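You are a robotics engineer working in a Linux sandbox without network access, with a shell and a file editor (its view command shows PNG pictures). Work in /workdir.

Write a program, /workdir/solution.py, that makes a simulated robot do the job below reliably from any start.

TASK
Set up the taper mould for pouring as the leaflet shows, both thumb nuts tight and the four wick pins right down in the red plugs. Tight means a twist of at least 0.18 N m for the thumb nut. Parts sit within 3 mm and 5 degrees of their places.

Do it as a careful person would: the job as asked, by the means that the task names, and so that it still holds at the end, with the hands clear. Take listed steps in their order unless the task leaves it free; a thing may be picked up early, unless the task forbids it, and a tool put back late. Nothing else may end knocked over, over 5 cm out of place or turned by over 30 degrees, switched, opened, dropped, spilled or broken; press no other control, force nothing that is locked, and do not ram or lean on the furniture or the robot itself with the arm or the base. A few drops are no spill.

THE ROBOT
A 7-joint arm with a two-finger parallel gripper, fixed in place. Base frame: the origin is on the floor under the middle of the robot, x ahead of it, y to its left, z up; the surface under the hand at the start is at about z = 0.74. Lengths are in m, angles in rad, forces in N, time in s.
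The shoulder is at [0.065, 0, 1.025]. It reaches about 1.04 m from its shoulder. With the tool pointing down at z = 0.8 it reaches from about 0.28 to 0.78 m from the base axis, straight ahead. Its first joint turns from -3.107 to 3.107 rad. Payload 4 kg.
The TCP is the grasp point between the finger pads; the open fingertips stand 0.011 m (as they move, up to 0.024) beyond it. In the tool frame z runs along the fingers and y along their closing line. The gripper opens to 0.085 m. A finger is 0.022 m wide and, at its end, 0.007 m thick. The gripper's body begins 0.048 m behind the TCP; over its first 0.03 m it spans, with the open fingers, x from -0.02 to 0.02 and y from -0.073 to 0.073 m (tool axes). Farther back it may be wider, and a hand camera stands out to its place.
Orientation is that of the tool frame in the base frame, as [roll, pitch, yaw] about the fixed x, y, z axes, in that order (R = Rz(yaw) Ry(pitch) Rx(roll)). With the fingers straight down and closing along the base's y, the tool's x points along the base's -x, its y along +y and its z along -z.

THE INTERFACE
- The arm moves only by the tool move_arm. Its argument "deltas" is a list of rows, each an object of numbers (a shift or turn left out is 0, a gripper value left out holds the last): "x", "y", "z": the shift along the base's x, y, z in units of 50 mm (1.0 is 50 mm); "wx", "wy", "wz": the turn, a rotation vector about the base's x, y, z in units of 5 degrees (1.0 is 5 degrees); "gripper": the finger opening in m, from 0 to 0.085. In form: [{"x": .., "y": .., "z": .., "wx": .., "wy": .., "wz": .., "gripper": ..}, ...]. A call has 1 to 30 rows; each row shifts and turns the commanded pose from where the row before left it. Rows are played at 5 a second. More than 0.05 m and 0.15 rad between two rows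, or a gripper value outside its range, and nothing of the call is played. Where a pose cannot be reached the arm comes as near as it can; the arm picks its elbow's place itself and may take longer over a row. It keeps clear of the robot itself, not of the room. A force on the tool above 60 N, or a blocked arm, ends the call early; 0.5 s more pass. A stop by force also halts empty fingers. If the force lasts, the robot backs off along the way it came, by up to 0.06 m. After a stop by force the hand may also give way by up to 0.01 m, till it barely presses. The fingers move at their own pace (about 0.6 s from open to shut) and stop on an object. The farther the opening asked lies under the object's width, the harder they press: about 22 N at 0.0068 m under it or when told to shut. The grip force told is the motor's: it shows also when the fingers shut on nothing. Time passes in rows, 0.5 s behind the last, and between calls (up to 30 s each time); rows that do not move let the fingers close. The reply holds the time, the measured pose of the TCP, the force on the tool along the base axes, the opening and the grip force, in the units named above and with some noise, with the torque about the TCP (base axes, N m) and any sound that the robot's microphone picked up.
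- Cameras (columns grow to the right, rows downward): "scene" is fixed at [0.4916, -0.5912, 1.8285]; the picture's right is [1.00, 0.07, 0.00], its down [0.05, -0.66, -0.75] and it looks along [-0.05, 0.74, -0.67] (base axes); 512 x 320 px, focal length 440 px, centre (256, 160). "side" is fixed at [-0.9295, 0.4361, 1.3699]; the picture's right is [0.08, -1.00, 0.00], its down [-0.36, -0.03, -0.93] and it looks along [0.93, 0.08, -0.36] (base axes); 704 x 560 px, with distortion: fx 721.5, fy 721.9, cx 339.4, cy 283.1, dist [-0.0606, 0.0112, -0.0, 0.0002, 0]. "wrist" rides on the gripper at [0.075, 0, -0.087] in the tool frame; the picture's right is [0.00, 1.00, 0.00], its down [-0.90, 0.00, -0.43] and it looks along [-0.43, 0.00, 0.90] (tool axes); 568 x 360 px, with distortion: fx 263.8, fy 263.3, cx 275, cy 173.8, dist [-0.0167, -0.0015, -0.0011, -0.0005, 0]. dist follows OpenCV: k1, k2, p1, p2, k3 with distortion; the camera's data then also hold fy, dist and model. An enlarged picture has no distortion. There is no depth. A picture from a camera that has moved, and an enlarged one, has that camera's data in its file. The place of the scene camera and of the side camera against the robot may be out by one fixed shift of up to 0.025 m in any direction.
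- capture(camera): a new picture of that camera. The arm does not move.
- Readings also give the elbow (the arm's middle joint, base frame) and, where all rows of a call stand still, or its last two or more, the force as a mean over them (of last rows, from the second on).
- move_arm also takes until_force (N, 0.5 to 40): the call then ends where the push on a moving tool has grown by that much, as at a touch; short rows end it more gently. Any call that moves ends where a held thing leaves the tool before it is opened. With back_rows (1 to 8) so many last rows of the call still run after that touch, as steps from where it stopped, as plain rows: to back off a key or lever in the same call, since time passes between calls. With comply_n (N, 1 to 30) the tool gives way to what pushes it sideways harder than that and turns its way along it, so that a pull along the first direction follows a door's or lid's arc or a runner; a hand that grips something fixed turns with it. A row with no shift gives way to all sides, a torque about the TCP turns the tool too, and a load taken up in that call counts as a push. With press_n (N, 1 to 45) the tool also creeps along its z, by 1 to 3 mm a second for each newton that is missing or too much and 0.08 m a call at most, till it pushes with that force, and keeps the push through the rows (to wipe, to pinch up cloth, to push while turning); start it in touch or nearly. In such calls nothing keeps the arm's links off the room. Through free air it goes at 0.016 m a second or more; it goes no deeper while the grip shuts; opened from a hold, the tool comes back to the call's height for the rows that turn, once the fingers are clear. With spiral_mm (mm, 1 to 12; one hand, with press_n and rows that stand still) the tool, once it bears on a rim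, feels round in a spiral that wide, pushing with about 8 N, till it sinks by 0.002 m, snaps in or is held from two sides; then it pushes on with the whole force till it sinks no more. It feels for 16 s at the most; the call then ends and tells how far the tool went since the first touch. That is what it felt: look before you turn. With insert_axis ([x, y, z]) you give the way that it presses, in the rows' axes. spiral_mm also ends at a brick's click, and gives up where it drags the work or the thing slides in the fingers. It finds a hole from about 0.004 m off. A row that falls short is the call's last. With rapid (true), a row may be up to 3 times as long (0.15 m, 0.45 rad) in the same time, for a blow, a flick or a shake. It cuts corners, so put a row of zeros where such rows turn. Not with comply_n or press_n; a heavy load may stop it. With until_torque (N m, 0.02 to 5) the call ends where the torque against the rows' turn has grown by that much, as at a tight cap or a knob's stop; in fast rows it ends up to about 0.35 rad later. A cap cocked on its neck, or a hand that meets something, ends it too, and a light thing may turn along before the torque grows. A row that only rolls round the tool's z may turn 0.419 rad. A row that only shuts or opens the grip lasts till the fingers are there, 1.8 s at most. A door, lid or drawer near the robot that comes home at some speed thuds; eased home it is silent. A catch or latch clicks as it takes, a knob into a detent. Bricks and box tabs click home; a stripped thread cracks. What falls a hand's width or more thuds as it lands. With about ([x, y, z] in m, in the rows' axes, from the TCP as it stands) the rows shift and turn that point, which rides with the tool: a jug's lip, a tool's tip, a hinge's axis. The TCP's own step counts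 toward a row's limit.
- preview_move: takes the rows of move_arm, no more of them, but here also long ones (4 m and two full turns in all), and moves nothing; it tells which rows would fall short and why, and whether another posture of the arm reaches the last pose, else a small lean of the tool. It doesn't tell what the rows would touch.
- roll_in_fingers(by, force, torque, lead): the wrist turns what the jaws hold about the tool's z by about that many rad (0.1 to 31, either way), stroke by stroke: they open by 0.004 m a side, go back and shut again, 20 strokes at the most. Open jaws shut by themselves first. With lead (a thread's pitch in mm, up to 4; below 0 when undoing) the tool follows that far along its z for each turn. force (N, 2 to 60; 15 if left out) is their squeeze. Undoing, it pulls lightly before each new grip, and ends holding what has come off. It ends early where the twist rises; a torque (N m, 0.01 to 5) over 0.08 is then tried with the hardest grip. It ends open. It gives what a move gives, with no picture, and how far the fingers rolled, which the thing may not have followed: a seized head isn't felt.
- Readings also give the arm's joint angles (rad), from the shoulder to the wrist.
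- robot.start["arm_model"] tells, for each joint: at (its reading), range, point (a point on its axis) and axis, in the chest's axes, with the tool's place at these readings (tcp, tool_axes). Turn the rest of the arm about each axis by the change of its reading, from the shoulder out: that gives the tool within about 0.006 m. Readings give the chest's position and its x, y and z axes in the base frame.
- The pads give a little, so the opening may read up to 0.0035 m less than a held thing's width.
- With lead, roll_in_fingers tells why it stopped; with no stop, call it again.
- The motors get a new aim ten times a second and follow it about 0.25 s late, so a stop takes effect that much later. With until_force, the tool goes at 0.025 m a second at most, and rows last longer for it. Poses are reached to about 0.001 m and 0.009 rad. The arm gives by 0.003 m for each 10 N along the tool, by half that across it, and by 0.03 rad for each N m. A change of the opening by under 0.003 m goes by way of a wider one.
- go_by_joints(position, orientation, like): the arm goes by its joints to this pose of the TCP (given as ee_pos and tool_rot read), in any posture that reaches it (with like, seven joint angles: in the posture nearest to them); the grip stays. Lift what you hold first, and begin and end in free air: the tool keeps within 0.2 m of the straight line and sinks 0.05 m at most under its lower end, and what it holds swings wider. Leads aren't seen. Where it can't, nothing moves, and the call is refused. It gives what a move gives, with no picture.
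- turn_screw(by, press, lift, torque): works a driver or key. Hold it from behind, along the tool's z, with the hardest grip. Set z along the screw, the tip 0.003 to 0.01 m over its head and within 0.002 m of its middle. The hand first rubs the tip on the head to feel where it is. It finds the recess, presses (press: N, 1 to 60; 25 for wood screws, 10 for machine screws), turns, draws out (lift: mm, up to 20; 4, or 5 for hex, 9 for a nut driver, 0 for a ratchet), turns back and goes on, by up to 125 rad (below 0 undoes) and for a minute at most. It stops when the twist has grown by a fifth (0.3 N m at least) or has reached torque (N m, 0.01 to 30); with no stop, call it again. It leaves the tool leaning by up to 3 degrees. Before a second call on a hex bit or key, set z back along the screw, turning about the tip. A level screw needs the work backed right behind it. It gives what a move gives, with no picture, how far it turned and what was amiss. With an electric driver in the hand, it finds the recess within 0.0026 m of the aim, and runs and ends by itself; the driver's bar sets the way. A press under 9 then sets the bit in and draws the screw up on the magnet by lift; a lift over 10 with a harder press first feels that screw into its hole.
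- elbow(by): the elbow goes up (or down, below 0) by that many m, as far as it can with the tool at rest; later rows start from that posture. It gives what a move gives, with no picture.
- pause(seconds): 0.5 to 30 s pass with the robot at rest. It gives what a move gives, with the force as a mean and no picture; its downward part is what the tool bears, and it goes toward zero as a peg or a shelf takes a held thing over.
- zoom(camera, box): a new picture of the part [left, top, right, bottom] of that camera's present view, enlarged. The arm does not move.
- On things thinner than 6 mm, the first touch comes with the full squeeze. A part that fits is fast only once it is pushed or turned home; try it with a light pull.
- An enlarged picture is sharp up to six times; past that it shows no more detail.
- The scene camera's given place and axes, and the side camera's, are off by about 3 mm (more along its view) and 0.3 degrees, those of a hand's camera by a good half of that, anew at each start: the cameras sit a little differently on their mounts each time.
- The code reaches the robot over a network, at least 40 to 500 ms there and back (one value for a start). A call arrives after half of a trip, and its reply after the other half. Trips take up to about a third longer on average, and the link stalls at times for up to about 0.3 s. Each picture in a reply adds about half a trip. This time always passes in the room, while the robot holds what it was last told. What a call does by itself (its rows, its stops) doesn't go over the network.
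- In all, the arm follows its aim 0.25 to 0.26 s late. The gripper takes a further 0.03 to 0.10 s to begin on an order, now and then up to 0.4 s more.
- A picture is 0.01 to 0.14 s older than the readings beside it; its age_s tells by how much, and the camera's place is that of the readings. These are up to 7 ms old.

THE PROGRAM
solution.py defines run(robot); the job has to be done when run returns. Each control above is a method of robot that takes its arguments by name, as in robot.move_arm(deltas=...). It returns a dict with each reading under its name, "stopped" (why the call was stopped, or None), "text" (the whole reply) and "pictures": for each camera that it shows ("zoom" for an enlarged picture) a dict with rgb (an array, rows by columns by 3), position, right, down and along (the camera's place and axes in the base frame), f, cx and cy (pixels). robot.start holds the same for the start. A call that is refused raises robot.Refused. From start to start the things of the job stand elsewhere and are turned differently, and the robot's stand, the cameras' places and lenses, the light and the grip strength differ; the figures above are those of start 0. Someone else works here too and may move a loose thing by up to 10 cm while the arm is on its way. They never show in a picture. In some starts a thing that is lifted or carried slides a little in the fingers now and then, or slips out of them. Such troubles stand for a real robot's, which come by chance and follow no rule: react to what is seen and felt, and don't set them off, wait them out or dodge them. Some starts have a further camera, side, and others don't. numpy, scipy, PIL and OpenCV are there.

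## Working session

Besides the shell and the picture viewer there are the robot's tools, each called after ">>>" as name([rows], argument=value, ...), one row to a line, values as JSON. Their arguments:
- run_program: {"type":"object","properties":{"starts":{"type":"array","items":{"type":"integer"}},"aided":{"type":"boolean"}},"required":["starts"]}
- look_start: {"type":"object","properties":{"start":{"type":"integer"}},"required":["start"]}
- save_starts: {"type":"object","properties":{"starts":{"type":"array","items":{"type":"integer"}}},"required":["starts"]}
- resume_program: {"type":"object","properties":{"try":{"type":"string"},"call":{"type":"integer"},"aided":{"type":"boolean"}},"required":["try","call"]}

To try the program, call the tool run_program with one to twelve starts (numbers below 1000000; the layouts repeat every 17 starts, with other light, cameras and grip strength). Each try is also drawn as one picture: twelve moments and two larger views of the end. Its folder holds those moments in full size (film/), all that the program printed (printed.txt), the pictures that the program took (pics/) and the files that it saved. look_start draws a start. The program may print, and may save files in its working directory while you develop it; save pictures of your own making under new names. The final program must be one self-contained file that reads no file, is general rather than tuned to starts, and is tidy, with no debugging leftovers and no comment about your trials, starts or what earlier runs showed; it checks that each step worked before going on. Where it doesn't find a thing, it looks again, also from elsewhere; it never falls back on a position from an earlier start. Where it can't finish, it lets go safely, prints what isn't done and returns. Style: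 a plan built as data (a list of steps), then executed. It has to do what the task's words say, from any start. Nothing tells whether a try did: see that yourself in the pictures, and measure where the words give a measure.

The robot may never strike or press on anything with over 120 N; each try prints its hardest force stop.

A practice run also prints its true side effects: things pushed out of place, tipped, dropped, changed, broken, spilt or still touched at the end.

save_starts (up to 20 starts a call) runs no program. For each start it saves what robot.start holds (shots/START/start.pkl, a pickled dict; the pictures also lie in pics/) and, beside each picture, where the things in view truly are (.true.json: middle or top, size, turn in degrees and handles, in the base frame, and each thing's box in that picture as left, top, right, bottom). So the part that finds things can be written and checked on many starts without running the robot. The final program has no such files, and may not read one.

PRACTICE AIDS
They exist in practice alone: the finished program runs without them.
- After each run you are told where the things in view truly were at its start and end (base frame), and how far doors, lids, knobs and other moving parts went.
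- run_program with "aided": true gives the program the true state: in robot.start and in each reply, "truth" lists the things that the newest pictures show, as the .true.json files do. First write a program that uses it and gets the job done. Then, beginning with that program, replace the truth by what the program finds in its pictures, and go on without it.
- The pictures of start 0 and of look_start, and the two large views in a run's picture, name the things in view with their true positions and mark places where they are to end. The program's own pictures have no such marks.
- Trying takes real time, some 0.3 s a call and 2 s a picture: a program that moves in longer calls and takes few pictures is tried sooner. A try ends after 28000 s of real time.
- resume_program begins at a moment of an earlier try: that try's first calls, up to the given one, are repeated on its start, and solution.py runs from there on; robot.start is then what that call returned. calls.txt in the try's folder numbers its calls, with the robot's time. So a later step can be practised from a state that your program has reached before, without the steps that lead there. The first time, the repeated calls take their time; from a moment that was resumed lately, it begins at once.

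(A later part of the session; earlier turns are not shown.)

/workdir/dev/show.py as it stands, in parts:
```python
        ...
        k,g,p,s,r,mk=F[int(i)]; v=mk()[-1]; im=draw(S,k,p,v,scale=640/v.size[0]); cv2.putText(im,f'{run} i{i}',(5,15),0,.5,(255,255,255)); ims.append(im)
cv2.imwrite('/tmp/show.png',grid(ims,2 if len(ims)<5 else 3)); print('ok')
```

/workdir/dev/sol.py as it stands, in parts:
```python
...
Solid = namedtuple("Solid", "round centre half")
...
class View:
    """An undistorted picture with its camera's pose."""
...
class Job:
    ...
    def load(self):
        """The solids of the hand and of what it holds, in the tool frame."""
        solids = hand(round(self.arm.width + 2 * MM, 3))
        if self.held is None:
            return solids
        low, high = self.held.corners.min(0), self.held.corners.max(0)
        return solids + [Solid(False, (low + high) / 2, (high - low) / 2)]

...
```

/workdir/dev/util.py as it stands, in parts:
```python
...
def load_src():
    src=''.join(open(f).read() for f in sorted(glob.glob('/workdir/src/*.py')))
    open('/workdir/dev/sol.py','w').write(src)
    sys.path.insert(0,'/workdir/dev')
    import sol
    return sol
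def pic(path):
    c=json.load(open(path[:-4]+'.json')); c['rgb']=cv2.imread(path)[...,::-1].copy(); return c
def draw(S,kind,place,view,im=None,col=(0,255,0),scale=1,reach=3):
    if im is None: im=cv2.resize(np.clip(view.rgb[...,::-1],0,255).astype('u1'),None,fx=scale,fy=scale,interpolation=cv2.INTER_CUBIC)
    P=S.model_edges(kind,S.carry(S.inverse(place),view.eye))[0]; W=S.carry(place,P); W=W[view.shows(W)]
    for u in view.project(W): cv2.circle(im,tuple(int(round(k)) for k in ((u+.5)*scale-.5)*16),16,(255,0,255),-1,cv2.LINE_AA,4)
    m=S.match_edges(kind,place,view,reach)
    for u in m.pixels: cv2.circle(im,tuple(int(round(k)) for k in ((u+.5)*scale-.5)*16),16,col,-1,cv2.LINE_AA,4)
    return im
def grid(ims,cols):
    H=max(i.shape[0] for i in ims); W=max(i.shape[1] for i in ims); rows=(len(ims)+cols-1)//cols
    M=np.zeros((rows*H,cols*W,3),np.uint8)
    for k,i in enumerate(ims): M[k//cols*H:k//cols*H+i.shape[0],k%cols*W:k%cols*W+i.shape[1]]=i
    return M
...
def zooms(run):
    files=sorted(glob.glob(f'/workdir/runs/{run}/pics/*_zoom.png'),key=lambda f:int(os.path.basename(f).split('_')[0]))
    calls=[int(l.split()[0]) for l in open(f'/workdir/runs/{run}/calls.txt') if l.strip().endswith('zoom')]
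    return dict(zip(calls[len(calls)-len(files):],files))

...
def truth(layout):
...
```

```bash
cd /workdir && sed -n "1,110p" runs/017_start117/trace.txt | grep -v '^   #' | cut -c1-330 | head -50; python3 - <<'E'
import sys; sys.path.insert(0,'dev')
from util import *
for t in truth(15): print(t['name'],t['centre'],t.get('tilt'),t.get('size'))
E
```

```text
> begin
> find_base
     find base pics 3 43 c0 cpu8 q0.83 [ 425.0   61.0  750.0] l1 e1;
     find leaflet pics 3 43 c1 cpu4 q0.87 [ 765.0   86.0  878.0] l60 e;
   calib 6 [-0.0  2.2  1.0] [ 0.3  0.4 -1.3] q0.97 err [-0.5 -0.0  0.2]
     find head pics 3 43 c2 cpu3 q0.99 [ 725.0  484.0  742.0] l1 e3;
     find guide pics 3 43 c3 cpu5 q0.98 [ 641.0 -213.0  753.0] l4 e3;
     find plug pics 3 43 c4 cpu5 q0.95 [ 325.0  433.0  746.0] l0 e1; q0.95 [ 514.0  264.0  746.0] l0 e2; q0.94 [ 328.0  333.0  746.0] l1 e1; q0.91 [ 366.0  204.0  746.0] l1 e2;
     find nut pics 3 43 c5 cpu3 q0.89 [ 381.0 -155.0  747.0] l0 e87; q0.88 [355.0 -73.0 747.0] l0 e2;
     find tube pics 3 43 c6 cpu16 q0.96 [ 550.0  184.0  751.0] l89 e2; q0.90 [ 555.0  460.0  783.0] l0 e2; q0.89 [ 652.0  101.0  782.0] l1 e3; q0.88 [ 611.0    3.0  782.0] l1 e3; q0.46 [ 642.0 -192.0  748.0] l92 e200;
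> study ('tube', [550.0, 184.0, 751.0], 89)
     examine tube pics 61 67 c7 cpu10 q0.49 [ 650.0   77.0  805.0] l21 e30;
> study ('tube', [642.0, -192.0, 748.0], 92)
     examine tube pics 70 76 c8 cpu11 q0.59 [ 647.0 -220.0  895.0] l57 e251;
     find pin pics 3 43 c9 cpu3 q0.92 [ 533.0 -148.0  867.0] l1 e4; q0.87 [ 534.0 -245.0  867.0] l1 e3; q0.81 [ 537.0 -295.0  867.0] l1 e3; q0.72 [ 536.0 -198.0  868.0] l1 e3; q0.34 [ 699.0  496.0  869.0] l0 e664;
   stock missing [] leaflet True [('head', 3, 1), ('guide', 3, 4), ('plug', 1, 0), ('plug', 2, 0), ('plug', 1, 1), ('plug', 2, 1), ('nut', 87, 0), ('nut', 2, 0), ('tube', 2, 0), ('tube', 3, 1), ('tube', 3, 1), ('tube', 251, 57), ('pin', 4, 1), ('pin', 3, 1), ('pin', 3, 1), ('pin', 3, 1)]
> search
> fetch ('plug', -23)
> take ('plug', [325.0, 433.0, 746.0], 0) cost 1.2 tilt 0/0 open 47
     fit plug pics [80] q0.97 d [-0.2 -0.3  0.1] rot [-0.1  0.1  0.0] foot-0.3 err [-0.7  0.0 -1.2] i0
     fit plug pics [80] q0.97 d [-0.0 -0.0  0.0] rot [-0.0  0.0 -0.0] foot-0.5 err [-0.7 -0.0 -1.3] i1
     fit plug pics [80, 82] q0.97 d [-0.1  0.0 -0.3] rot [ 0.1  0.3  0.0] foot-0.8 err [-0.8 -0.0 -1.6] i2
     fit plug pics [80, 82] q0.97 d [ 0.1  0.1 -0.0] rot [ 0.0  0.0  0.0] foot-0.5 err [-0.8  0.1 -1.4] i3
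> approach ('plug', -23)
> check_mould
     fit base pics [87] q0.97 d [-0.3 -0.2  0.0] rot [ 0.0 -0.0  0.0] foot0.0 err [-0.8 -0.2  0.1] i4
> look_in_hand
     fit plug pics [88] q0.94 d [-0.2  0.5  0.1] rot [ 0.1  0.1 -0.0] foot173.2 err [-1.0 -0.6 -1.7] i5
> set_in ('plug', -23)
> look_in_hand
     fit plug pics [91] q0.95 d [ 0.4  0.1 -0.0] rot [-0.2  0.4  0.0] foot24.8 err [-0.3 -0.7 -1.1] i6
> let_go
> check_seat ('plug', -23)
     fit plug pics [97] q1.00 d [ 0.6  0.5  0.5] rot [ 0.0 -0.6  0.0] foot12.5 err [ 0.6  0.2 -0.3] i7
> fetch ('plug', 23)
> take ('plug', [514.0, 264.0, 746.0], 0) cost 1.3 tilt 0/0 open 47
     fit plug pics [100] q0.97 d [-0.4 -0.2  0.2] rot [-0.5  0.2 -0.0] foot-0.5 err [-0.5  0.1 -1.3] i8
     fit plug pics [100] q0.94 d [ 0.0  0.0 -0.0] rot [-0.0  0.0 -0.0] foot-0.5 err [-0.5  0.1 -1.4] i9
     fit plug pics [100, 102] q0.96 d [-0.2 -0.2 -1.2] rot [ 0.1 -0.1  0.1] foot-1.7 err [-0.7 -0.1 -2.5] i10
     fit plug pics [100, 102] q0.98 d [ 0.4  0.2 -0.0] rot [ 0.0 -0.0 -0.0] foot-0.5 err [-0.3  0.2 -1.4] i11
> approach ('plug', 23)
> check_mould
     fit base pics [107] q0.96 d [ 0.1 -0.3  0.0] rot [ 0.0 -0.0  0.0] foot0.0 err [-0.4 -0.3  0.1] i12
> look_in_hand
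     fit plug pics [108] q0.92 d [-0.2  0.9  0.5] rot [-0.1  0.7  0.0] foot174.1 err [-0.7  0.5 -1.7] i13
> set_in ('plug', 23)
> look_in_hand
     fit plug pics [111] q0.92 d [ 0.3  0.3 -0.3] rot [-0.2 -0.3  0.0] foot25.6 err [-0.6  0.0 -1.3] i14
> let_go
> check_seat ('plug', 23)
mould base [0.425, 0.063, 0.817] 0 [0.27, 0.08, 0.154]
tip plug [0.325, 0.433, 0.752] 0 [0.029, 0.029, 0.024]
tip plug [0.328, 0.333, 0.752] 0 [0.029, 0.029, 0.024]
tip plug [0.514, 0.264, 0.752] 0 [0.029, 0.029, 0.024]
tip plug [0.366, 0.205, 0.752] 0 [0.029, 0.029, 0.024]
mould tube [0.556, 0.46, 0.785] 0 [0.026, 0.026, 0.09]
mould tube [0.652, 0.1, 0.785] 0 [0.026, 0.026, 0.09]
mould tube [0.55, 0.185, 0.753] 90 [0.026, 0.026, 0.09]
mould tube [0.611, 0.002, 0.785] 0 [0.026, 0.026, 0.09]
pouring head [0.725, 0.483, 0.752] 0 [0.264, 0.048, 0.024]
pin guide [0.641, -0.213, 0.756] 0 [0.264, 0.02, 0.008]
wick pin [0.532, -0.147, 0.812] 1 [0.013, 0.013, 0.131]
wick pin [0.535, -0.197, 0.812] 1 [0.013, 0.013, 0.131]
wick pin [0.535, -0.246, 0.812] 1 [0.013, 0.013, 0.131]
wick pin [0.538, -0.296, 0.812] 1 [0.013, 0.013, 0.131]
thumb nut [0.355, -0.072, 0.747] 0 [0.026, 0.026, 0.014]
```

View /workdir/runs/017_start117/film.png

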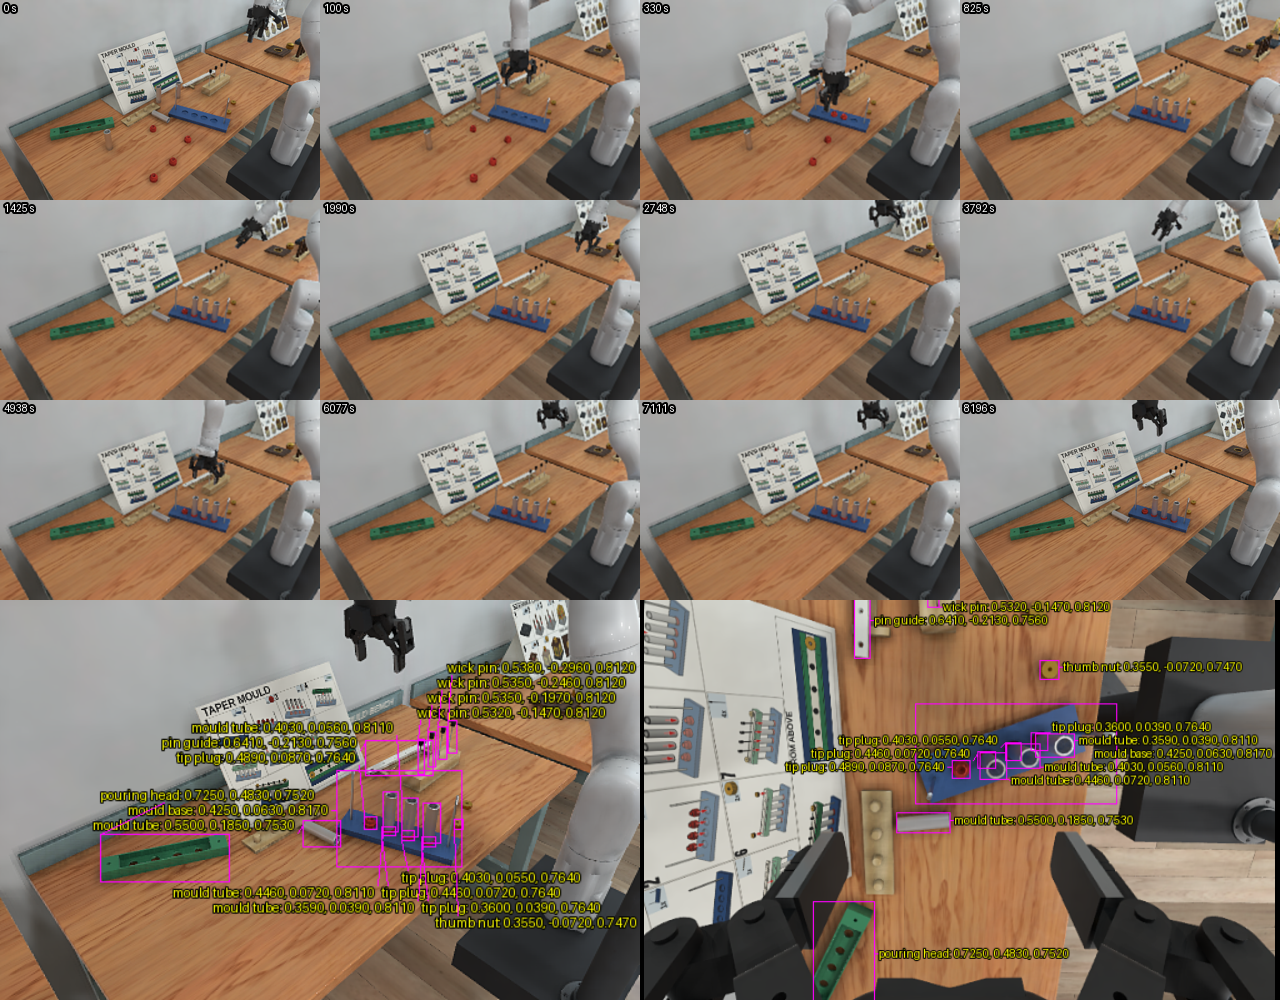

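```bash
cd /workdir && cat >> dev/util.py <<'E'

def charts(S,run):
    K={k.name:k for k in S.SIGNS}; P=zooms(run); out=[]
    for name,kind,a,k,centre,radius,bench,vs,r,tr in pickle.load(open(f'/workdir/runs/{run}/charts.pkl','rb')):
        def mk(vs=vs):
            V=[]
            for n,c,sc in vs:
                v=S.View(pic(P[n])); v.camera=c; v.screens=[(x,[S.Solid(*y) for y in b]) for x,b in sc]; V.append(v)
            return V
        out.append(dict(name=name,kind=K[kind],args=a,kw=k,centre=centre,radius=radius,bench=bench,views=mk,result=r,truth=tr))
    return out
E
cat > dev/showc.py <<'E'
import sys; sys.path.insert(0,'/workdir/dev')
from util import *
S=load_src(); ims=[]
for a in sys.argv[1:]:
    run,idx=a.split(':'); C=charts(S,'017_start'+run if len(run)<4 else run)
    for i in idx.split(','):
        c=C[int(i)]; p=c['result'][0] if c['name']=='examine' else c['result'][0][0]
        for v in c['views']()[:4]:
            im=draw(S,c['kind'],p,v,scale=480/v.size[0]) if p is not None else cv2.resize(v.rgb[...,::-1],None,fx=480/v.size[0],fy=480/v.size[0])
            cv2.putText(im,f'{run} c{i}',(5,15),0,.5,(255,255,255)); ims.append(im)
cv2.imwrite('/tmp/show.png',grid(ims,3)); print('ok')
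E
python3 dev/showc.py 117:7,8,12
```

```text
ok
```

View /tmp/show.png

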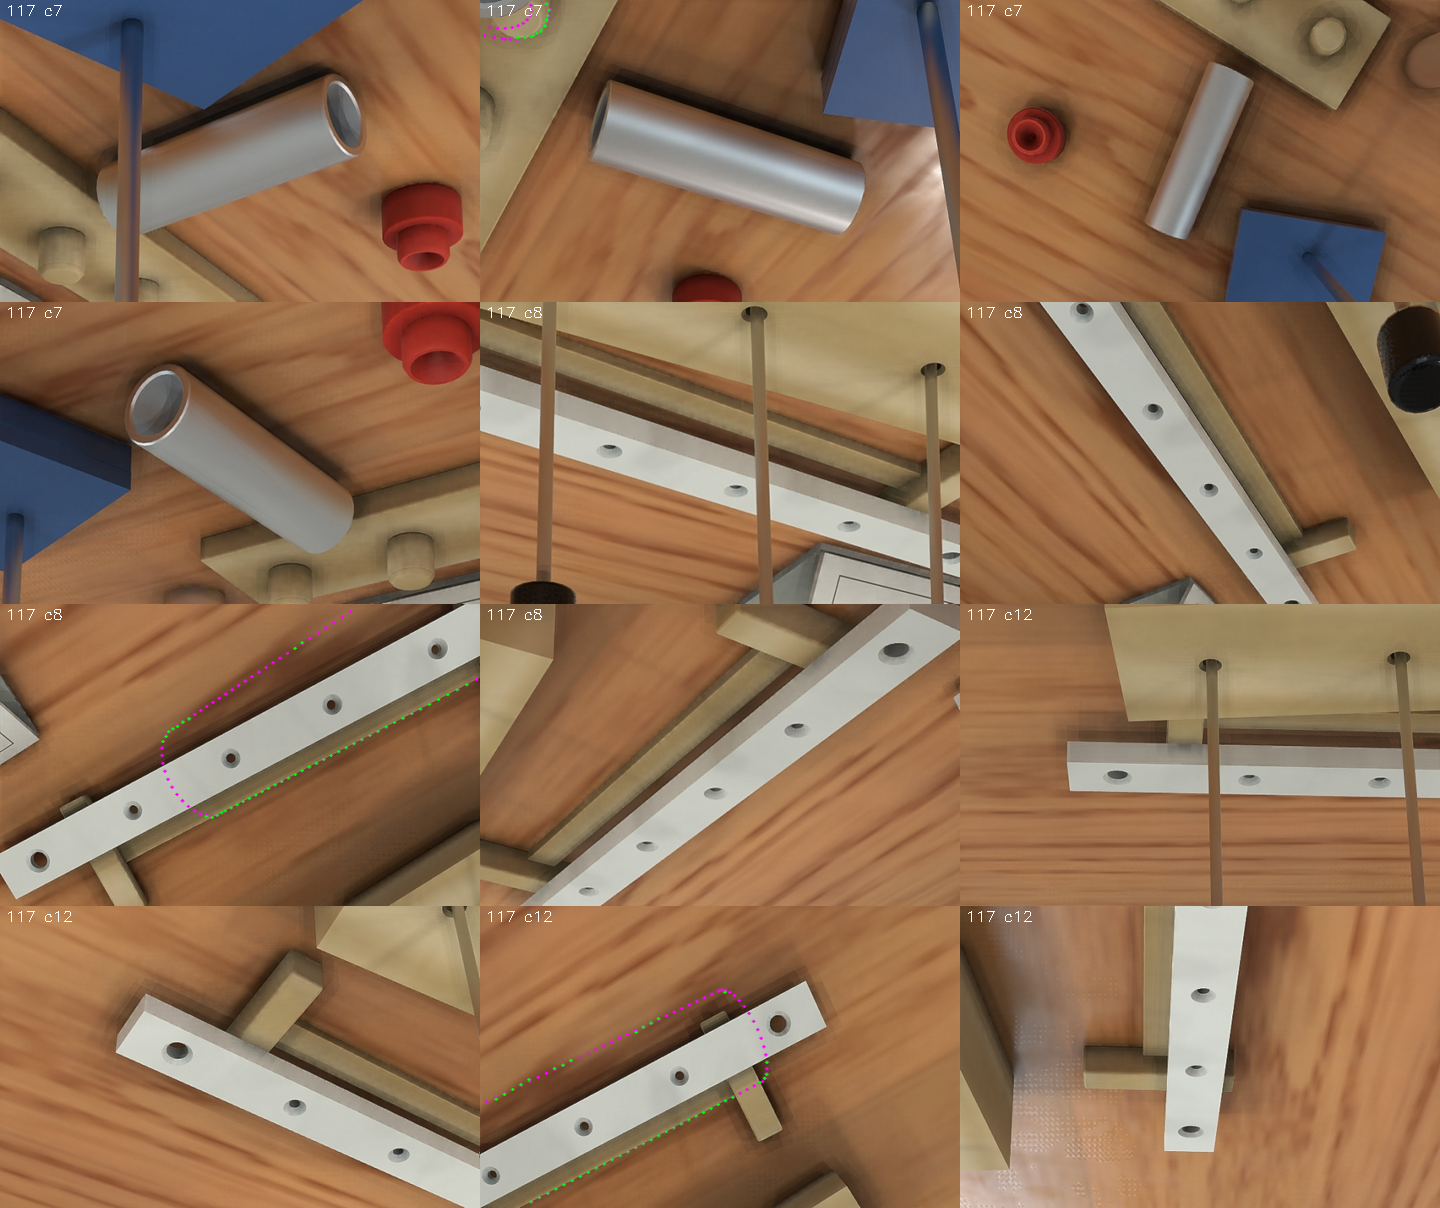

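```bash
cd /workdir && n=$(grep -n '^!!' runs/017_start107/trace.txt | head -1 | cut -d: -f1); sed -n "$((n-12)),\$p" runs/017_start107/trace.txt | grep -v '^   #' | grep -v 'fit tube pics \[[0-9]*, [0-9]*, [0-9]*\] q0.9' | cut -c1-200 | head -90
```

```text
     fit tube pics [329] q1.00 d [ 0.6 -1.0  0.8] rot [ 0.1  0.3 -0.0] foot26.8 err [ 1.2 -0.2 -0.2] i54
> fetch ('tube', -69)
> take ('tube', [344.0, 404.0, 783.0], 1) cost 0.1 tilt 1/0 open 44
     fit tube pics [332] q0.89 d [-1.1 -0.2  0.8] rot [ 0.4  1.5 -0.0] foot-0.7 err [-0.2 -0.3 -1.7] i55
     fit tube pics [332] q0.87 d [ 0.6  0.1 -0.0] rot [ 0.0  0.0  0.0] foot-0.0 err [ 0.4 -0.2 -1.0] i56
     fit tube pics [332, 334] q0.84 d [-0.3 -0.3  0.5] rot [-0.2  0.6  0.0] foot0.5 err [ 0.1 -0.4 -0.5] i57
     fit tube pics [332, 334] q0.83 d [ 0.3  0.0  0.0] rot [ 0.0  0.0  0.0] foot0.0 err [ 0.4 -0.4 -1.0] i58
!! Setback the tube has left the fingers
> recover
> inspect
     fit base pics [344, 346, 349] q0.90 d [ 0.2 -0.1  0.0] rot [ 0.0 -0.0 -0.0] foot0.0 err [-0.1 -0.2  0.1] i59
     fit tube pics [344, 346, 349] q0.10 d [-1.3 -0.9  1.3] rot [-0.7 -0.3 -0.0] foot27.4 err [ 41.0  19.5   0.3] i60
     fit tube pics [344, 346, 349] q0.12 d [ 0.0  0.6  0.7] rot [-0.7  1.6 -0.0] foot26.7 err [-40.3 -19.1  -0.3] i61
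     fit tube pics [344, 346, 349] q0.88 d [-0.4 -0.6 -0.6] rot [ 0.3  0.1 -0.0] foot25.4 err [ 0.4  0.1 -1.6] i62
     fit plug pics [344, 346, 349] q0.84 d [ 0.0  0.6  0.9] rot [-0.1  1.2 -0.0] foot12.9 err [-0.5  1.0  0.0] i64
     fit plug pics [344, 346, 349] q0.87 d [ 0.1  0.1  0.7] rot [ 0.1  1.4 -0.0] foot12.7 err [-0.1  0.4 -0.1] i65
> search
     find tube pics 352 365 c20 cpu1 q0.89 [ 348.0  400.0  782.0] l1 e3;
> study ('tube', [348.0, 400.0, 782.0], 1)
     examine tube pics 367 373 c21 cpu10 q0.94 [ 347.0  400.0  784.0] l0 e1;
   stock missing [] leaflet True [('head', 1, 0), ('guide', 2, 2), ('nut', 163, 0), ('nut', 2, 0), ('pin', 4, 1), ('pin', 4, 1), ('tube', 397, 88), ('pin', 67, 90), ('pin', 3, 1), ('tube', 1, 0)]
> fetch ('tube', -69)
> take ('tube', [347.0, 400.0, 784.0], 0) cost 0.0 tilt 0/0 open 44
     fit tube pics [376] q0.96 d [ 0.0 -0.3 -0.1] rot [-0.3  0.9  0.0] foot-0.1 err [ 0.1 -0.2 -1.1] i66
     fit tube pics [376] q0.93 d [ 0.5  0.2 -0.0] rot [ 0.0  0.0 -0.0] foot-0.0 err [ 0.5  0.0 -1.0] i67
     fit tube pics [376, 378] q0.94 d [-0.2 -0.1  0.6] rot [-0.2  0.5  0.0] foot0.6 err [ 0.3 -0.1 -0.4] i68
     fit tube pics [376, 378] q0.93 d [ 0.2 -0.0  0.0] rot [ 0.0  0.0 -0.0] foot0.0 err [ 0.5 -0.1 -1.0] i69
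> approach ('tube', -69)
> check_mould
     fit base pics [383] q0.85 d [ 0.4  0.5  0.0] rot [-0.0  0.0  0.1] foot0.0 err [ 0.3  0.3  0.1] i70
> look_in_hand
     fit tube pics [384] q0.80 d [-0.3 -0.3 -0.0] rot [ 0.5 -0.4  0.0] foot174.5 err [ 0.2 -0.4 -0.5] i71
> set_in ('tube', -69)
> look_in_hand
     fit tube pics [387] q0.82 d [-0.3  0.3  0.2] rot [ 0.2 -0.2  0.0] foot42.7 err [-0.1 -0.7 -1.3] i72
> let_go
> check_seat ('tube', -69)
     fit tube pics [395] q0.97 d [ 0.1  0.9  1.2] rot [ 0.3 -0.2  0.0] foot27.2 err [ 0.7  0.2  0.2] i73
> fetch ('tube', 69)
> stage ('tube', [752.0, -138.0, 888.0], 88)
> take ('tube', [752.0, -138.0, 888.0], 88) cost 10.2 tilt 32/60 open 44
     fit tube pics [397] q0.29 d [ 0.0  0.2  0.0] rot [ 0.3 -0.0 -1.1] foot147.4 err [ 240.3 -306.0   76.5] i74
!! Setback something has been moved
> recover
> inspect
     fit base pics [404, 406, 409] q0.90 d [ 0.0  0.1  0.0] rot [-0.0  0.0  0.0] foot0.0 err [-0.1 -0.1  0.1] i75
     fit tube pics [404, 406, 409] q0.11 d [-1.0 -0.7  0.2] rot [-0.7  0.1  0.0] foot26.2 err [41.4 19.8 -0.8] i76
     fit plug pics [404, 406, 409] q0.86 d [-0.0  0.5  0.9] rot [ 0.2  1.3 -0.0] foot12.9 err [-0.5  1.0  0.0] i80
> search
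     fit pin pics [422, 424, 425] q0.28 d [-1.1 -0.3  0.1] rot [ 0.2 -0.2 -0.9] foot128.6 err [ 36.9 -11.4  55.4] i81
     find tube pics 412 425 c22 cpu4 q0.90 [793.0 -39.0 776.0] l62 e350; q0.78 [815.0 -38.0 775.0] l61 e368;
> study ('tube', [793.0, -39.0, 776.0], 62)
     examine tube pics 427 433 c23 cpu10 q0.33 [ 689.0 -139.0  832.0] l18 e355;
> study ('tube', [815.0, -38.0, 775.0], 61)
     examine tube pics 436 442 c24 cpu10 q0.80 [ 755.0 -138.0  888.0] l88 e398;
     find pin pics 412 425 c25 cpu1 q0.90 [ 561.0 -110.0  867.0] l1 e4; q0.42 [ 512.0  164.0  870.0] l0 e229;
> study ('pin', [561.0, -110.0, 867.0], 1)
     examine pin pics 445 451 c26 cpu17 q0.53 [ 563.0 -109.0  904.0] l2 e33;
> study ('pin', [512.0, 164.0, 870.0], 0)
     examine pin pics 454 460 c27 cpu20 q0.50 [ 515.0  169.0  902.0] l0 e235;
> study ('pin', [530.0, 154.0, 869.0], 1)
     examine pin pics 463 469 c28 cpu19 q0.35 [ 445.0  125.0  767.0] l74 e230;
   stock missing [('pin', 1)] leaflet True [('head', 1, 0), ('guide', 2, 2), ('nut', 163, 0), ('nut', 2, 0), ('pin', 4, 1), ('pin', 4, 1), ('pin', 3, 1), ('tube', 398, 88)]
     fit tube pics [509, 511, 512] q0.29 d [ 0.7  0.9  0.0] rot [-0.3  0.0  0.1] foot147.5 err [ 243.6 -304.9   76.9] i82
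     find tube pics 472 512 c29 cpu10 q0.93 [ 610.0  433.0  774.0] l57 e2; q0.79 [810.0 -40.0 772.0] l60 e365;
> study ('tube', [610.0, 433.0, 774.0], 57)
     examine tube pics 514 520 c30 cpu18 q0.42 [ 500.0  492.0  914.0] l73 e187;
> study ('tube', [810.0, -40.0, 772.0], 60)
     examine tube pics 523 529 c31 cpu12 q0.79 [ 752.0 -139.0  888.0] l88 e397;
     find pin pics 472 512 c32 cpu36 q0.65 [ 561.0 -109.0  867.0] l1 e4; q0.57 [ 561.0 -110.0  879.0] l6 e11;
> study ('pin', [561.0, -109.0, 867.0], 1)
     examine pin pics 532 538 c33 cpu17 q0.55 [ 563.0 -109.0  904.0] l2 e34;
   stock missing [] leaflet True [('head', 1, 0), ('guide', 2, 2), ('nut', 163, 0), ('nut', 2, 0), ('pin', 4, 1), ('pin', 4, 1), ('pin', 3, 1), ('tube', 397, 88), ('pin', 34, 2)]
> fetch ('tube', 69)
> stage ('tube', [752.0, -139.0, 888.0], 88)
> take ('tube', [752.0, -139.0, 888.0], 88) cost 10.2 tilt 31/60 open 44
     fit tube pics [540] q0.30 d [-1.3 -0.1 -0.2] rot [ 0.3 -0.1 -1.2] foot147.7 err [ 239.2 -307.1   76.9] i83
!! Setback something has been moved
> recover
> inspect
     fit base pics [547, 549, 552] q0.90 d [ 0.0 -0.0  0.0] rot [ 0.0  0.0 -0.0] foot0.0 err [-0.0 -0.1  0.1] i84
     fit tube pics [547, 549, 552] q0.09 d [-0.9 -0.7  0.3] rot [-0.8  0.2  0.0] foot26.3 err [41.5 19.8 -0.7] i85
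     fit plug pics [547, 549, 552] q0.84 d [-0.0  0.6  1.0] rot [ 0.2  1.5 -0.0] foot13.0 err [-0.5  1.0  0.1] i89
> search
     fit pin pics [565, 567, 568] q0.17 d [-0.7  0.0 -0.0] rot [ 0.1 -0.5 -0.0] foot41.5 err [  0.7   0.3  33.8] i90
     find tube pics 555 568 c34 cpu5 q0.75 [815.0 -38.0 775.0] l61 e368; q0.44 [652.0 -88.0 750.0] l94 e298;
> study ('tube', [815.0, -38.0, 775.0], 61)
     examine tube pics 570 576 c35 cpu7 q0.39 [ 754.0 -144.0  893.0] l78 e403;
> study ('tube', [652.0, -88.0, 750.0], 94)
     examine tube pics 579 585 c36 cpu12 q0.63 [664.0 -98.0 913.0] l75 e323;
```

```bash
cd /workdir && n=$(grep -n '^!!' runs/017_start116/trace.txt | sed -n 2p | cut -d: -f1); sed -n "$((n-12)),$((n+95))p" runs/017_start116/trace.txt | grep -v 'fit tube pics \[[0-9]*, [0-9]*, [0-9]*\] q0.9' | cut -c1-200 | head -120
```

```text
     fit tube pics [292] q0.95 d [-0.0 -0.5 -0.7] rot [-0.9  0.2 -0.0] foot0.0 err [-0.8 -0.6 -1.0] i75
     fit tube pics [292] q0.92 d [ 0.1  0.5  0.0] rot [-0.0  0.0 -0.0] foot0.0 err [-0.8 -0.1 -1.0] i76
   #293 t722 move[4] {'until_force': 6} p [  97.1  592.1  876.2] F [ 0.7  0.2  0.1] w43.6 j3 -1.0 j7 -0.6 
     fit tube pics [292, 294] q0.94 d [ 0.1 -0.8 -0.6] rot [-0.7  0.1  0.0] foot-0.6 err [-0.7 -0.9 -1.6] i77
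     fit tube pics [292, 294] q0.92 d [ 0.1  0.8 -0.0] rot [-0.0  0.0 -0.0] foot-0.0 err [-0.6 -0.1 -1.0] i78
   #295 t726 move[6] {'until_force': 6} p [  96.5  591.7  828.9] F [ 0.2  0.0  0.2] w43.6 j3 -0.9 j7 -0.6 
   #296 t727 move[2] {'until_force': 6} p [  96.6  591.7  829.3] F [ 0.1  0.3 -1.2] w43.6 j3 -0.9 j7 -0.6 
   #297 t728 move[2] {'until_force': 6} p [  97.5  592.7  828.9] F [ 0.2  0.0 -0.6] w43.6 j3 -0.9 j7 -0.6 
   #298 t730 move[2]  p [  97.5  592.7  828.9] F [ 0.0  0.0  0.9] w25.6 j3 -0.9 j7 -0.6 
   #299 t733 move[5] {'until_force': 20} p [  99.0  593.9  880.1] F [ 0.3 -0.6 -0.7] w25.6 j3 -0.9 j7 -0.6 
> approach ('tube', 69)
   #300 t738 move[21]  p [  369.3   417.0  1003.0] F [-0.3  0.9 -0.4] w0.0 j3 -1.0 j7 -0.4 stopped in row 21: the held thing left the tool; the commanded pose is now the measured one heard: thud
!! Setback the tube has left the fingers
> recover
   #301 t741 move[5] {'until_force': 20} p [  370.1   416.4  1054.3] F [-0.3  0.2 -0.5] w0.0 j3 -1.0 j7 -0.3 
> inspect
   #302 t747 move[22]  p [  351.1   305.6  1022.4] F [-1.0  0.2  0.8] w85.0 j3 -0.7 j7 -1.9 
   #304 t752 move[19]  p [ 157.3  344.8  973.7] F [ 0.4 -0.1  0.7] w85.3 j3 -0.9 j7 -2.4 
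   #306 t758 move[22]  p [  305.2   441.8  1024.2] F [-0.2  0.0 -0.8] w85.0 j3 -1.0 j7 0.2 
   #308 t764 move[25]  p [ 290.9  399.1  938.1] F [-0.1  0.3  1.0] w85.1 j3 -0.5 j7 -2.1 
   #310 t772 move[30]  p [ 347.0  341.2  939.1] F [-0.8  0.0 -0.4] w85.1 j3 -1.4 j7 0.7 
   #311 t773 move[3]  p [ 347.1  341.3  938.1] F [-0.7  0.0  0.1] w84.7 j3 -1.4 j7 0.7 
     fit base pics [307, 309, 312] q0.86 d [ 0.2  0.0  0.0] rot [ 0.0 -0.0 -0.0] foot0.0 err [-0.4 -0.5  0.1] i79
     fit tube pics [307, 309, 312] q0.13 d [-0.4  0.6 -0.1] rot [ 0.1  1.6  0.0] foot25.9 err [33.1 32.9 -1.1] i80
     fit plug pics [307, 309, 312] q0.90 d [-0.0  0.2  0.5] rot [-0.3  0.6 -0.0] foot12.5 err [ 0.6 -0.4 -0.4] i84
> search
   #313 t782 move[30]  p [  477.2   280.1  1140.4] F [-0.2  1.1  0.6] w85.0 j3 -0.5 j7 -1.9 
   #314 t784 move[3]  p [  477.2   280.1  1140.2] F [ 0.1  0.4 -1.1] w85.0 j3 -0.5 j7 -1.9 
   #317 t787 move[8]  p [  405.0   368.4  1140.4] F [ 0.1 -0.5 -0.2] w85.0 j3 -0.5 j7 -1.9 
   #320 t790 move[8]  p [  312.0   430.9  1137.5] F [ 1.0  0.6  0.1] w84.8 j3 -0.6 j7 -2.0 
   #323 t794 move[8]  p [  209.8   480.3  1141.1] F [ 0.0 -0.5 -0.5] w84.8 j3 -0.6 j7 -2.0 
   #326 t797 move[8]  p [   99.4   504.4  1138.5] F [ 0.7  0.0  0.2] w84.8 j3 -0.7 j7 -2.0 
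     find tube pics 315 328 c10 cpu14 q0.67 [ 338.0  481.0  761.0] l107 e3; q0.58 [ 649.0  254.0  878.0] l102 e346;
> study ('tube', [338.0, 481.0, 761.0], 107)
   #329 t819 move[21]  p [ 472.1  251.8  979.5] F [ 0.3 -0.4  0.3] w85.2 j3 -0.9 j7 -1.3 
   #331 t825 move[23]  p [  313.6   436.2  1003.7] F [ 0.8  0.4 -0.5] w85.2 j3 -1.1 j7 -0.5 
   #333 t830 move[19]  p [ 228.9  545.8  970.9] F [-0.2 -0.2 -0.4] w84.7 j3 -0.9 j7 0.8 
   #335 t834 move[15]  p [ 111.1  356.8  978.6] F [ 0.5 -0.6  0.4] w85.2 j3 -1.2 j7 0.6 
   #336 t838 go_b[0]  p [ 111.2  356.6  978.6] F [-0.6  0.4  0.7] w84.7 j3 -0.1 j7 -0.0 
   #337 t845 move[24]  p [ 108.0  350.2  978.6] F [-0.1  0.0  0.3] w85.1 j3 -1.2 j7 0.4 
   #338 t849 go_b[0]  p [ 107.5  350.7  978.8] F [-1.1  0.3  0.2] w85.1 j3 -0.1 j7 -0.0 
   #339 t855 move[24]  p [ 107.2  348.5  978.5] F [-0.2  0.0 -0.2] w84.7 j3 -1.2 j7 0.4 
   #340 t859 go_b[0]  p [ 107.7  348.8  978.6] F [-0.4 -0.4  0.6] w84.7 j3 -0.1 j7 -0.0 
!! Setback the arm did not get there
> recover
   #341 t862 move[5] {'until_force': 20} p [  107.0   348.3  1029.9] F [-0.8  0.6  0.3] w85.3 j3 -0.1 j7 -0.0 
> inspect
   #342 t868 move[25]  p [  349.7   305.1  1023.3] F [ 0.2  0.5 -0.4] w84.6 j3 0.5 j7 -1.5 
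   #344 t875 move[19]  p [ 155.6  344.8  973.6] F [-0.5  0.8 -0.1] w84.6 j3 -0.6 j7 -2.3 
   #346 t881 move[22]  p [  305.6   441.9  1022.9] F [ 0.3  0.4  0.3] w85.3 j3 -0.8 j7 0.3 
   #348 t887 move[25]  p [ 291.9  398.2  924.0] F [ 0.1  0.0 -0.2] w85.3 j3 -0.3 j7 -2.0 
   #350 t894 move[30]  p [ 347.6  342.1  921.4] F [ 0.1 -0.3  0.0] w84.8 j3 -1.1 j7 0.8 
   #351 t896 move[3]  p [ 346.3  342.0  924.8] F [-0.5  0.5 -0.4] w84.8 j3 -1.1 j7 0.8 
     fit base pics [347, 349, 352] q0.87 d [-0.1  0.1  0.0] rot [ 0.0 -0.0  0.0] foot0.0 err [-0.5 -0.4  0.1] i85
     fit tube pics [347, 349, 352] q0.15 d [-0.4  0.6 -0.3] rot [-0.6  1.4  0.0] foot25.7 err [33.0 33.0 -1.3] i86
     fit plug pics [347, 349, 352] q0.95 d [-0.0  0.3  0.3] rot [-0.2  0.6 -0.0] foot12.3 err [ 0.5 -0.3 -0.5] i90
> search
   #353 t905 move[30]  p [  292.4   445.6  1142.4] F [ 0.6 -0.1 -0.5] w85.0 j3 -0.4 j7 -1.9 
   #354 t906 move[2]  p [  292.3   446.1  1138.9] F [-0.2  0.8 -0.4] w85.0 j3 -0.4 j7 -1.9 
   #357 t910 move[8]  p [  185.2   488.4  1140.0] F [-0.7  0.6  0.1] w85.0 j3 -0.4 j7 -1.9 
   #360 t913 move[8]  p [   72.1   504.0  1135.8] F [-0.3 -0.1  0.5] w85.0 j3 -0.5 j7 -1.9 
   #363 t917 move[8]  p [ -40.1  489.4 1140.5] F [-0.5  0.4  0.0] w85.3 j3 -0.6 j7 -1.9 
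   #366 t920 move[8]  p [-146.9  459.3 1139.2] F [-0.5  0.2 -0.8] w85.1 j3 -0.9 j7 -2.0 
     find tube pics 355 368 c11 cpu3 q0.87 [ 339.0  480.0  757.0] l99 e7; q0.57 [ 374.0  650.0  743.0] l91 e175;
> study ('tube', [339.0, 480.0, 757.0], 99)
   #369 t931 move[25]  p [ 472.5  253.6  975.7] F [-0.4  0.1  0.3] w85.1 j3 -1.0 j7 -1.4 
   #371 t937 move[23]  p [  312.7   436.6  1000.1] F [-0.4 -0.8 -0.3] w85.3 j3 -1.2 j7 -0.6 
   #373 t942 move[19]  p [ 231.6  544.7  966.1] F [-0.6  0.1  1.4] w85.3 j3 -0.9 j7 0.8 
   #375 t946 move[15]  p [ 112.0  354.7  975.8] F [-0.2  0.1 -0.1] w84.5 j3 -1.2 j7 0.5 
   #376 t951 go_b[0]  p [ 112.5  355.1  976.1] F [ 0.2  0.1  0.2] w84.8 j3 -0.1 j7 -0.0 
   #377 t957 move[24]  p [ 108.1  349.1  974.3] F [-1.2  0.1 -0.2] w84.8 j3 -1.1 j7 0.4 
   #378 t961 go_b[0]  p [ 108.3  348.9  974.2] F [ 1.0  0.9 -1.1] w84.8 j3 -0.1 j7 -0.0 
   #379 t968 move[24]  p [ 108.0  348.7  973.7] F [-0.1  0.2 -0.1] w85.0 j3 -1.2 j7 0.4 
   #380 t972 go_b[0]  p [ 108.4  348.6  973.5] F [-0.6  0.1 -0.8] w85.3 j3 -0.1 j7 -0.0 
!! Setback the arm did not get there
> recover
   #381 t975 move[5] {'until_force': 20} p [  109.7   349.0  1024.2] F [-0.1 -0.7 -0.3] w85.3 j3 -0.1 j7 -0.0 
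> inspect
   #382 t981 move[25]  p [  349.8   304.0  1023.1] F [-0.2  0.3 -0.3] w85.3 j3 0.5 j7 -1.5 
   #384 t987 move[19]  p [ 154.0  346.3  973.2] F [ 0.2 -0.6 -0.4] w85.3 j3 -0.6 j7 -2.3 
   #386 t993 move[22]  p [  307.4   439.5  1023.9] F [ 0.4  0.2 -0.1] w85.3 j3 -0.8 j7 0.3 
   #388 t1000 move[25]  p [ 291.8  400.1  925.3] F [-0.1  1.0  0.1] w84.7 j3 -0.3 j7 -2.0 
   #390 t1007 move[30]  p [ 347.1  342.1  922.1] F [ 0.5  0.8  0.4] w85.0 j3 -1.1 j7 0.8 
   #391 t1008 move[3]  p [ 346.1  341.4  923.2] F [ 0.4 -0.7  0.0] w85.0 j3 -1.1 j7 0.8 
     fit base pics [387, 389, 392] q0.87 d [-0.1 -0.2  0.0] rot [ 0.0 -0.0  0.0] foot0.0 err [-0.6 -0.6  0.1] i91
     fit tube pics [387, 389, 392] q0.13 d [-0.2  0.9  0.3] rot [ 0.2  1.3  0.0] foot26.3 err [33.1 33.2 -0.7] i92
     fit plug pics [387, 389, 392] q0.90 d [ 0.0  0.3  0.3] rot [-0.1  0.5 -0.0] foot12.3 err [ 0.4 -0.4 -0.6] i96
> search
   #393 t1018 move[30]  p [  290.8   447.1  1139.0] F [-0.4 -0.1  0.1] w85.0 j3 -0.4 j7 -1.9 
   #394 t1019 move[2]  p [  293.4   445.5  1138.9] F [-0.5  0.3 -0.4] w84.6 j3 -0.4 j7 -1.9 
   #397 t1023 move[8]  p [  186.3   488.7  1138.9] F [ 0.5  0.5  0.5] w84.6 j3 -0.5 j7 -1.9 
   #400 t1026 move[8]  p [   75.0   501.2  1137.0] F [ 0.5 -0.1 -0.2] w85.4 j3 -0.5 j7 -1.9 
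   #403 t1029 move[8]  p [ -39.2  491.8 1140.3] F [ 0.0  0.5 -0.9] w84.4 j3 -0.6 j7 -2.0 
   #406 t1033 move[8]  p [-148.1  455.5 1141.1] F [ 0.4  0.8  0.3] w84.4 j3 -0.9 j7 -2.0 
     find tube pics 395 408 c12 cpu4 q0.87 [ 339.0  480.0  759.0] l102 e5; q0.59 [ 375.0  648.0  744.0] l94 e174;
> study ('tube', [339.0, 480.0, 759.0], 102)
   #409 t1044 move[25]  p [ 471.8  253.5  978.7] F [ 0.0 -1.2 -0.3] w85.2 j3 -1.0 j7 -1.4 
   #411 t1050 move[23]  p [ 316.3  439.8  999.1] F [ 0.8 -0.6  0.5] w85.2 j3 -1.2 j7 -0.6 
   #413 t1056 move[19]  p [ 228.6  542.4  968.9] F [-0.5  0.0  0.6] w85.2 j3 -0.8 j7 0.8 
```

```bash
cd /workdir && python3 - <<'E'
import sys; sys.path.insert(0,'dev')
from util import *
for l in range(17):
    T=truth(l); print(l,len(T),[(t['name'],t['centre'],t.get('tilt')) for t in T if t.get('tilt',0)>5])
E
grep -c . runs/017_*/trace.txt | head -20; grep -h 'thud' runs/017_*/trace.txt | cut -c1-200 | head -30
```

```text
0 16 []
1 16 []
2 16 []
3 16 []
4 16 []
5 16 [('mould tube', [0.609, 0.431, 0.775], 58)]
6 16 []
7 16 []
8 16 []
9 16 []
10 16 []
11 16 []
12 16 []
13 16 []
14 16 []
15 16 [('mould tube', [0.55, 0.185, 0.753], 90)]
16 16 []
runs/017_start103/trace.txt:1998
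runs/017_start104/trace.txt:880
runs/017_start105/trace.txt:1574
runs/017_start106/trace.txt:1903
runs/017_start107/trace.txt:733
runs/017_start111/trace.txt:1149
runs/017_start113/trace.txt:1042
runs/017_start114/trace.txt:1811
runs/017_start115/trace.txt:935
runs/017_start116/trace.txt:1198
runs/017_start117/trace.txt:2052
runs/017_start118/trace.txt:1511
   #131 t308 move[30]  p [  65.0  736.3  956.7] F [ 0.3 -0.1 -0.2] w0.1 j3 -1.0 j7 1.5 stopped in row 13: the held thing left the tool; the commanded pose is now the measured one heard: thud
   #300 t738 move[21]  p [  369.3   417.0  1003.0] F [-0.3  0.9 -0.4] w0.0 j3 -1.0 j7 -0.4 stopped in row 21: the held thing left the tool; the commanded pose is now the measured one heard: thud
```

```bash
cd /workdir && n=$(grep -n 'REFUSED' runs/017_start111/trace.txt | head -1 | cut -d: -f1); sed -n "$((n-25)),$((n+8))p" runs/017_start111/trace.txt | cut -c1-220; n=$(grep -n 'hand met' runs/017_start111/trace.txt | head -1 | cut -d: -f1); sed -n "$((n-12)),$((n+3))p" runs/017_start111/trace.txt | cut -c1-220
```

```text
> search
   #775 t2117 move[28]  p [  521.1   201.5  1137.2] F [-0.8 -1.1  0.0] w85.1 j3 -0.4 j7 -1.9 
   #778 t2120 move[8]  p [  463.0   300.6  1138.1] F [-1.2 -0.8  0.5] w85.1 j3 -0.4 j7 -1.9 
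   #781 t2122 move[8]  p [  385.8   383.0  1139.7] F [-0.5  0.2 -0.9] w85.1 j3 -0.5 j7 -1.9 
   #784 t2125 move[8]  p [  291.1   446.4  1138.2] F [ 0.0  0.4 -0.7] w85.1 j3 -0.5 j7 -1.9 
   #787 t2128 move[8]  p [  186.3   487.1  1140.4] F [-0.9  0.9  1.3] w85.1 j3 -0.6 j7 -1.9 
     fit pin pics [786, 788, 789] q0.27 d [-1.1 -2.8  0.2] rot [-0.4 -0.3  0.6] foot-1.4 err [  1.5   3.9  24.6] i247
     find pin pics 776 789 c13 cpu6 q0.91 [ 344.0  456.0  745.0] l86 e3; q0.78 [ 251.0  421.0  745.0] l112 e23; q0.48 [ 465.0  340.0  868.0] l0 e114;
> study ('pin', [344.0, 456.0, 745.0], 86)
   #790 t2141 move[20]  p [ 387.8  184.5  961.9] F [-0.4  0.4 -0.4] w85.1 j3 -0.5 j7 -0.9 
   #792 t2145 move[15]  p [ 497.1  387.6  953.0] F [ 0.1 -0.5 -0.9] w85.1 j3 -0.4 j7 -1.1 
   #794 t2150 move[19]  p [ 364.4  411.0  983.8] F [ 0.5  0.3 -0.4] w85.1 j3 -0.7 j7 -0.2 
   #796 t2155 move[23]  p [ 121.7  451.1  960.1] F [-0.2  0.2  0.8] w85.1 j3 -0.8 j7 0.6 
     examine pin pics 791 797 c14 cpu16 q0.64 [ 267.0  416.0  755.0] l132 e110;
> study ('pin', [251.0, 421.0, 745.0], 112)
   #798 t2178 move[30]  p [ 317.3  278.4  974.5] F [ 0.5 -0.3  0.1] w85.1 j3 -0.6 j7 -0.4 
   #799 t2182 move[12]  p [ 346.8  207.1  978.1] F [-1.0 -0.5 -0.6] w85.1 j3 -0.4 j7 -0.8 
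   #801 t2187 move[23]  p [  189.7   395.4  1001.9] F [-1.4  0.9 -0.3] w85.1 j3 -0.8 j7 -0.5 
   #803 t2192 move[19]  p [ 104.5  499.3  969.9] F [ 0.6 -0.3 -0.5] w85.1 j3 -0.8 j7 0.5 
   #805 t2199 move[15]  p [-16.3 303.9 979.2] F [-0.1  0.7  0.2] w85.1 j3 0.5 j7 0.8 
     examine pin pics 800 806 c15 cpu17 q0.79 [ 250.0  422.0  746.0] l88 e1;
   stock missing [] leaflet True [('pin', 2, 88), ('pin', 110, 132), ('pin', 1, 88)]
> fetch ('pin', 23)
> take ('pin', [471.0, 125.0, 746.0], 88) cost 9.4 tilt 43/45 open 31
   #807 t2220 move[30]  p [  29.0  318.4  979.4] F [ 0.2  0.5 -0.3] w30.6 j3 0.5 j7 0.7 
   REFUSED move_arm row 1 steps farther than a row can; nothing moved
> recover
   #808 t2223 move[5] {'until_force': 20} p [   28.2   318.9  1021.1] F [-0.9  0.7 -0.2] w30.6 j3 0.9 j7 0.9 
> inspect
   #809 t2225 move[30]  p [   28.4   318.7  1021.1] F [ 0.2  0.0  0.2] w85.0 j3 0.8 j7 0.9 
   REFUSED move_arm row 1 steps farther than a row can; nothing moved
> recover
   #810 t2226 move[5] {'until_force': 20} p [   28.3   318.7  1021.1] F [-0.7 -1.0 -0.7] w85.0 j3 0.8 j7 0.9 
> inspect
> let_go
   #201 t429 move[2]  p [ 310.4  306.5  855.2] F [-0.3  0.7  0.1] w34.0 j3 -0.8 j7 -0.8 
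   #202 t432 move[5] {'until_force': 20} p [ 311.0  306.1  899.7] F [-1.0  0.4  0.7] w34.0 j3 -0.9 j7 -0.8 
> check_seat ('tube', -69)
     fit tube pics [203] q0.91 d [-0.9  0.4 -0.7] rot [ 0.2 -0.1 -0.0] foot25.3 err [-0.1  0.0 -1.7] i55
> fetch ('tube', 69)
> stage ('tube', [265.0, 753.0, 784.0], 0)
> take ('tube', [265.0, 753.0, 784.0], 0) cost 1.2 tilt 15/15 open 44
   #204 t437 move[17]  p [ 259.5  736.9  937.5] F [-0.2  0.6  0.0] w44.0 j3 -0.8 j7 -0.2 
     fit tube pics [206] q1.00 d [ 1.3 -3.3  0.9] rot [-4.7  0.7  0.0] foot0.8 err [ 0.4 -4.0 -0.3] i56
     fit tube pics [206] q1.00 d [ 0.0 -0.0 -0.0] rot [-0.1 -0.0  0.0] foot1.2 err [ 0.4 -4.0 -0.0] i57
   #207 t440 move[4] {'until_force': 6} p [ 264.1  746.0  892.5] F [-0.6 -0.8  0.7] w44.0 j3 -0.8 j7 -0.1 
!! Setback the hand met something on its way down
> recover
   #208 t442 move[2] {'until_force': 20} p [ 265.1  745.1  901.6] F [-0.2 -0.1  0.0] w44.0 j3 -0.8 j7 -0.1 
> inspect
```

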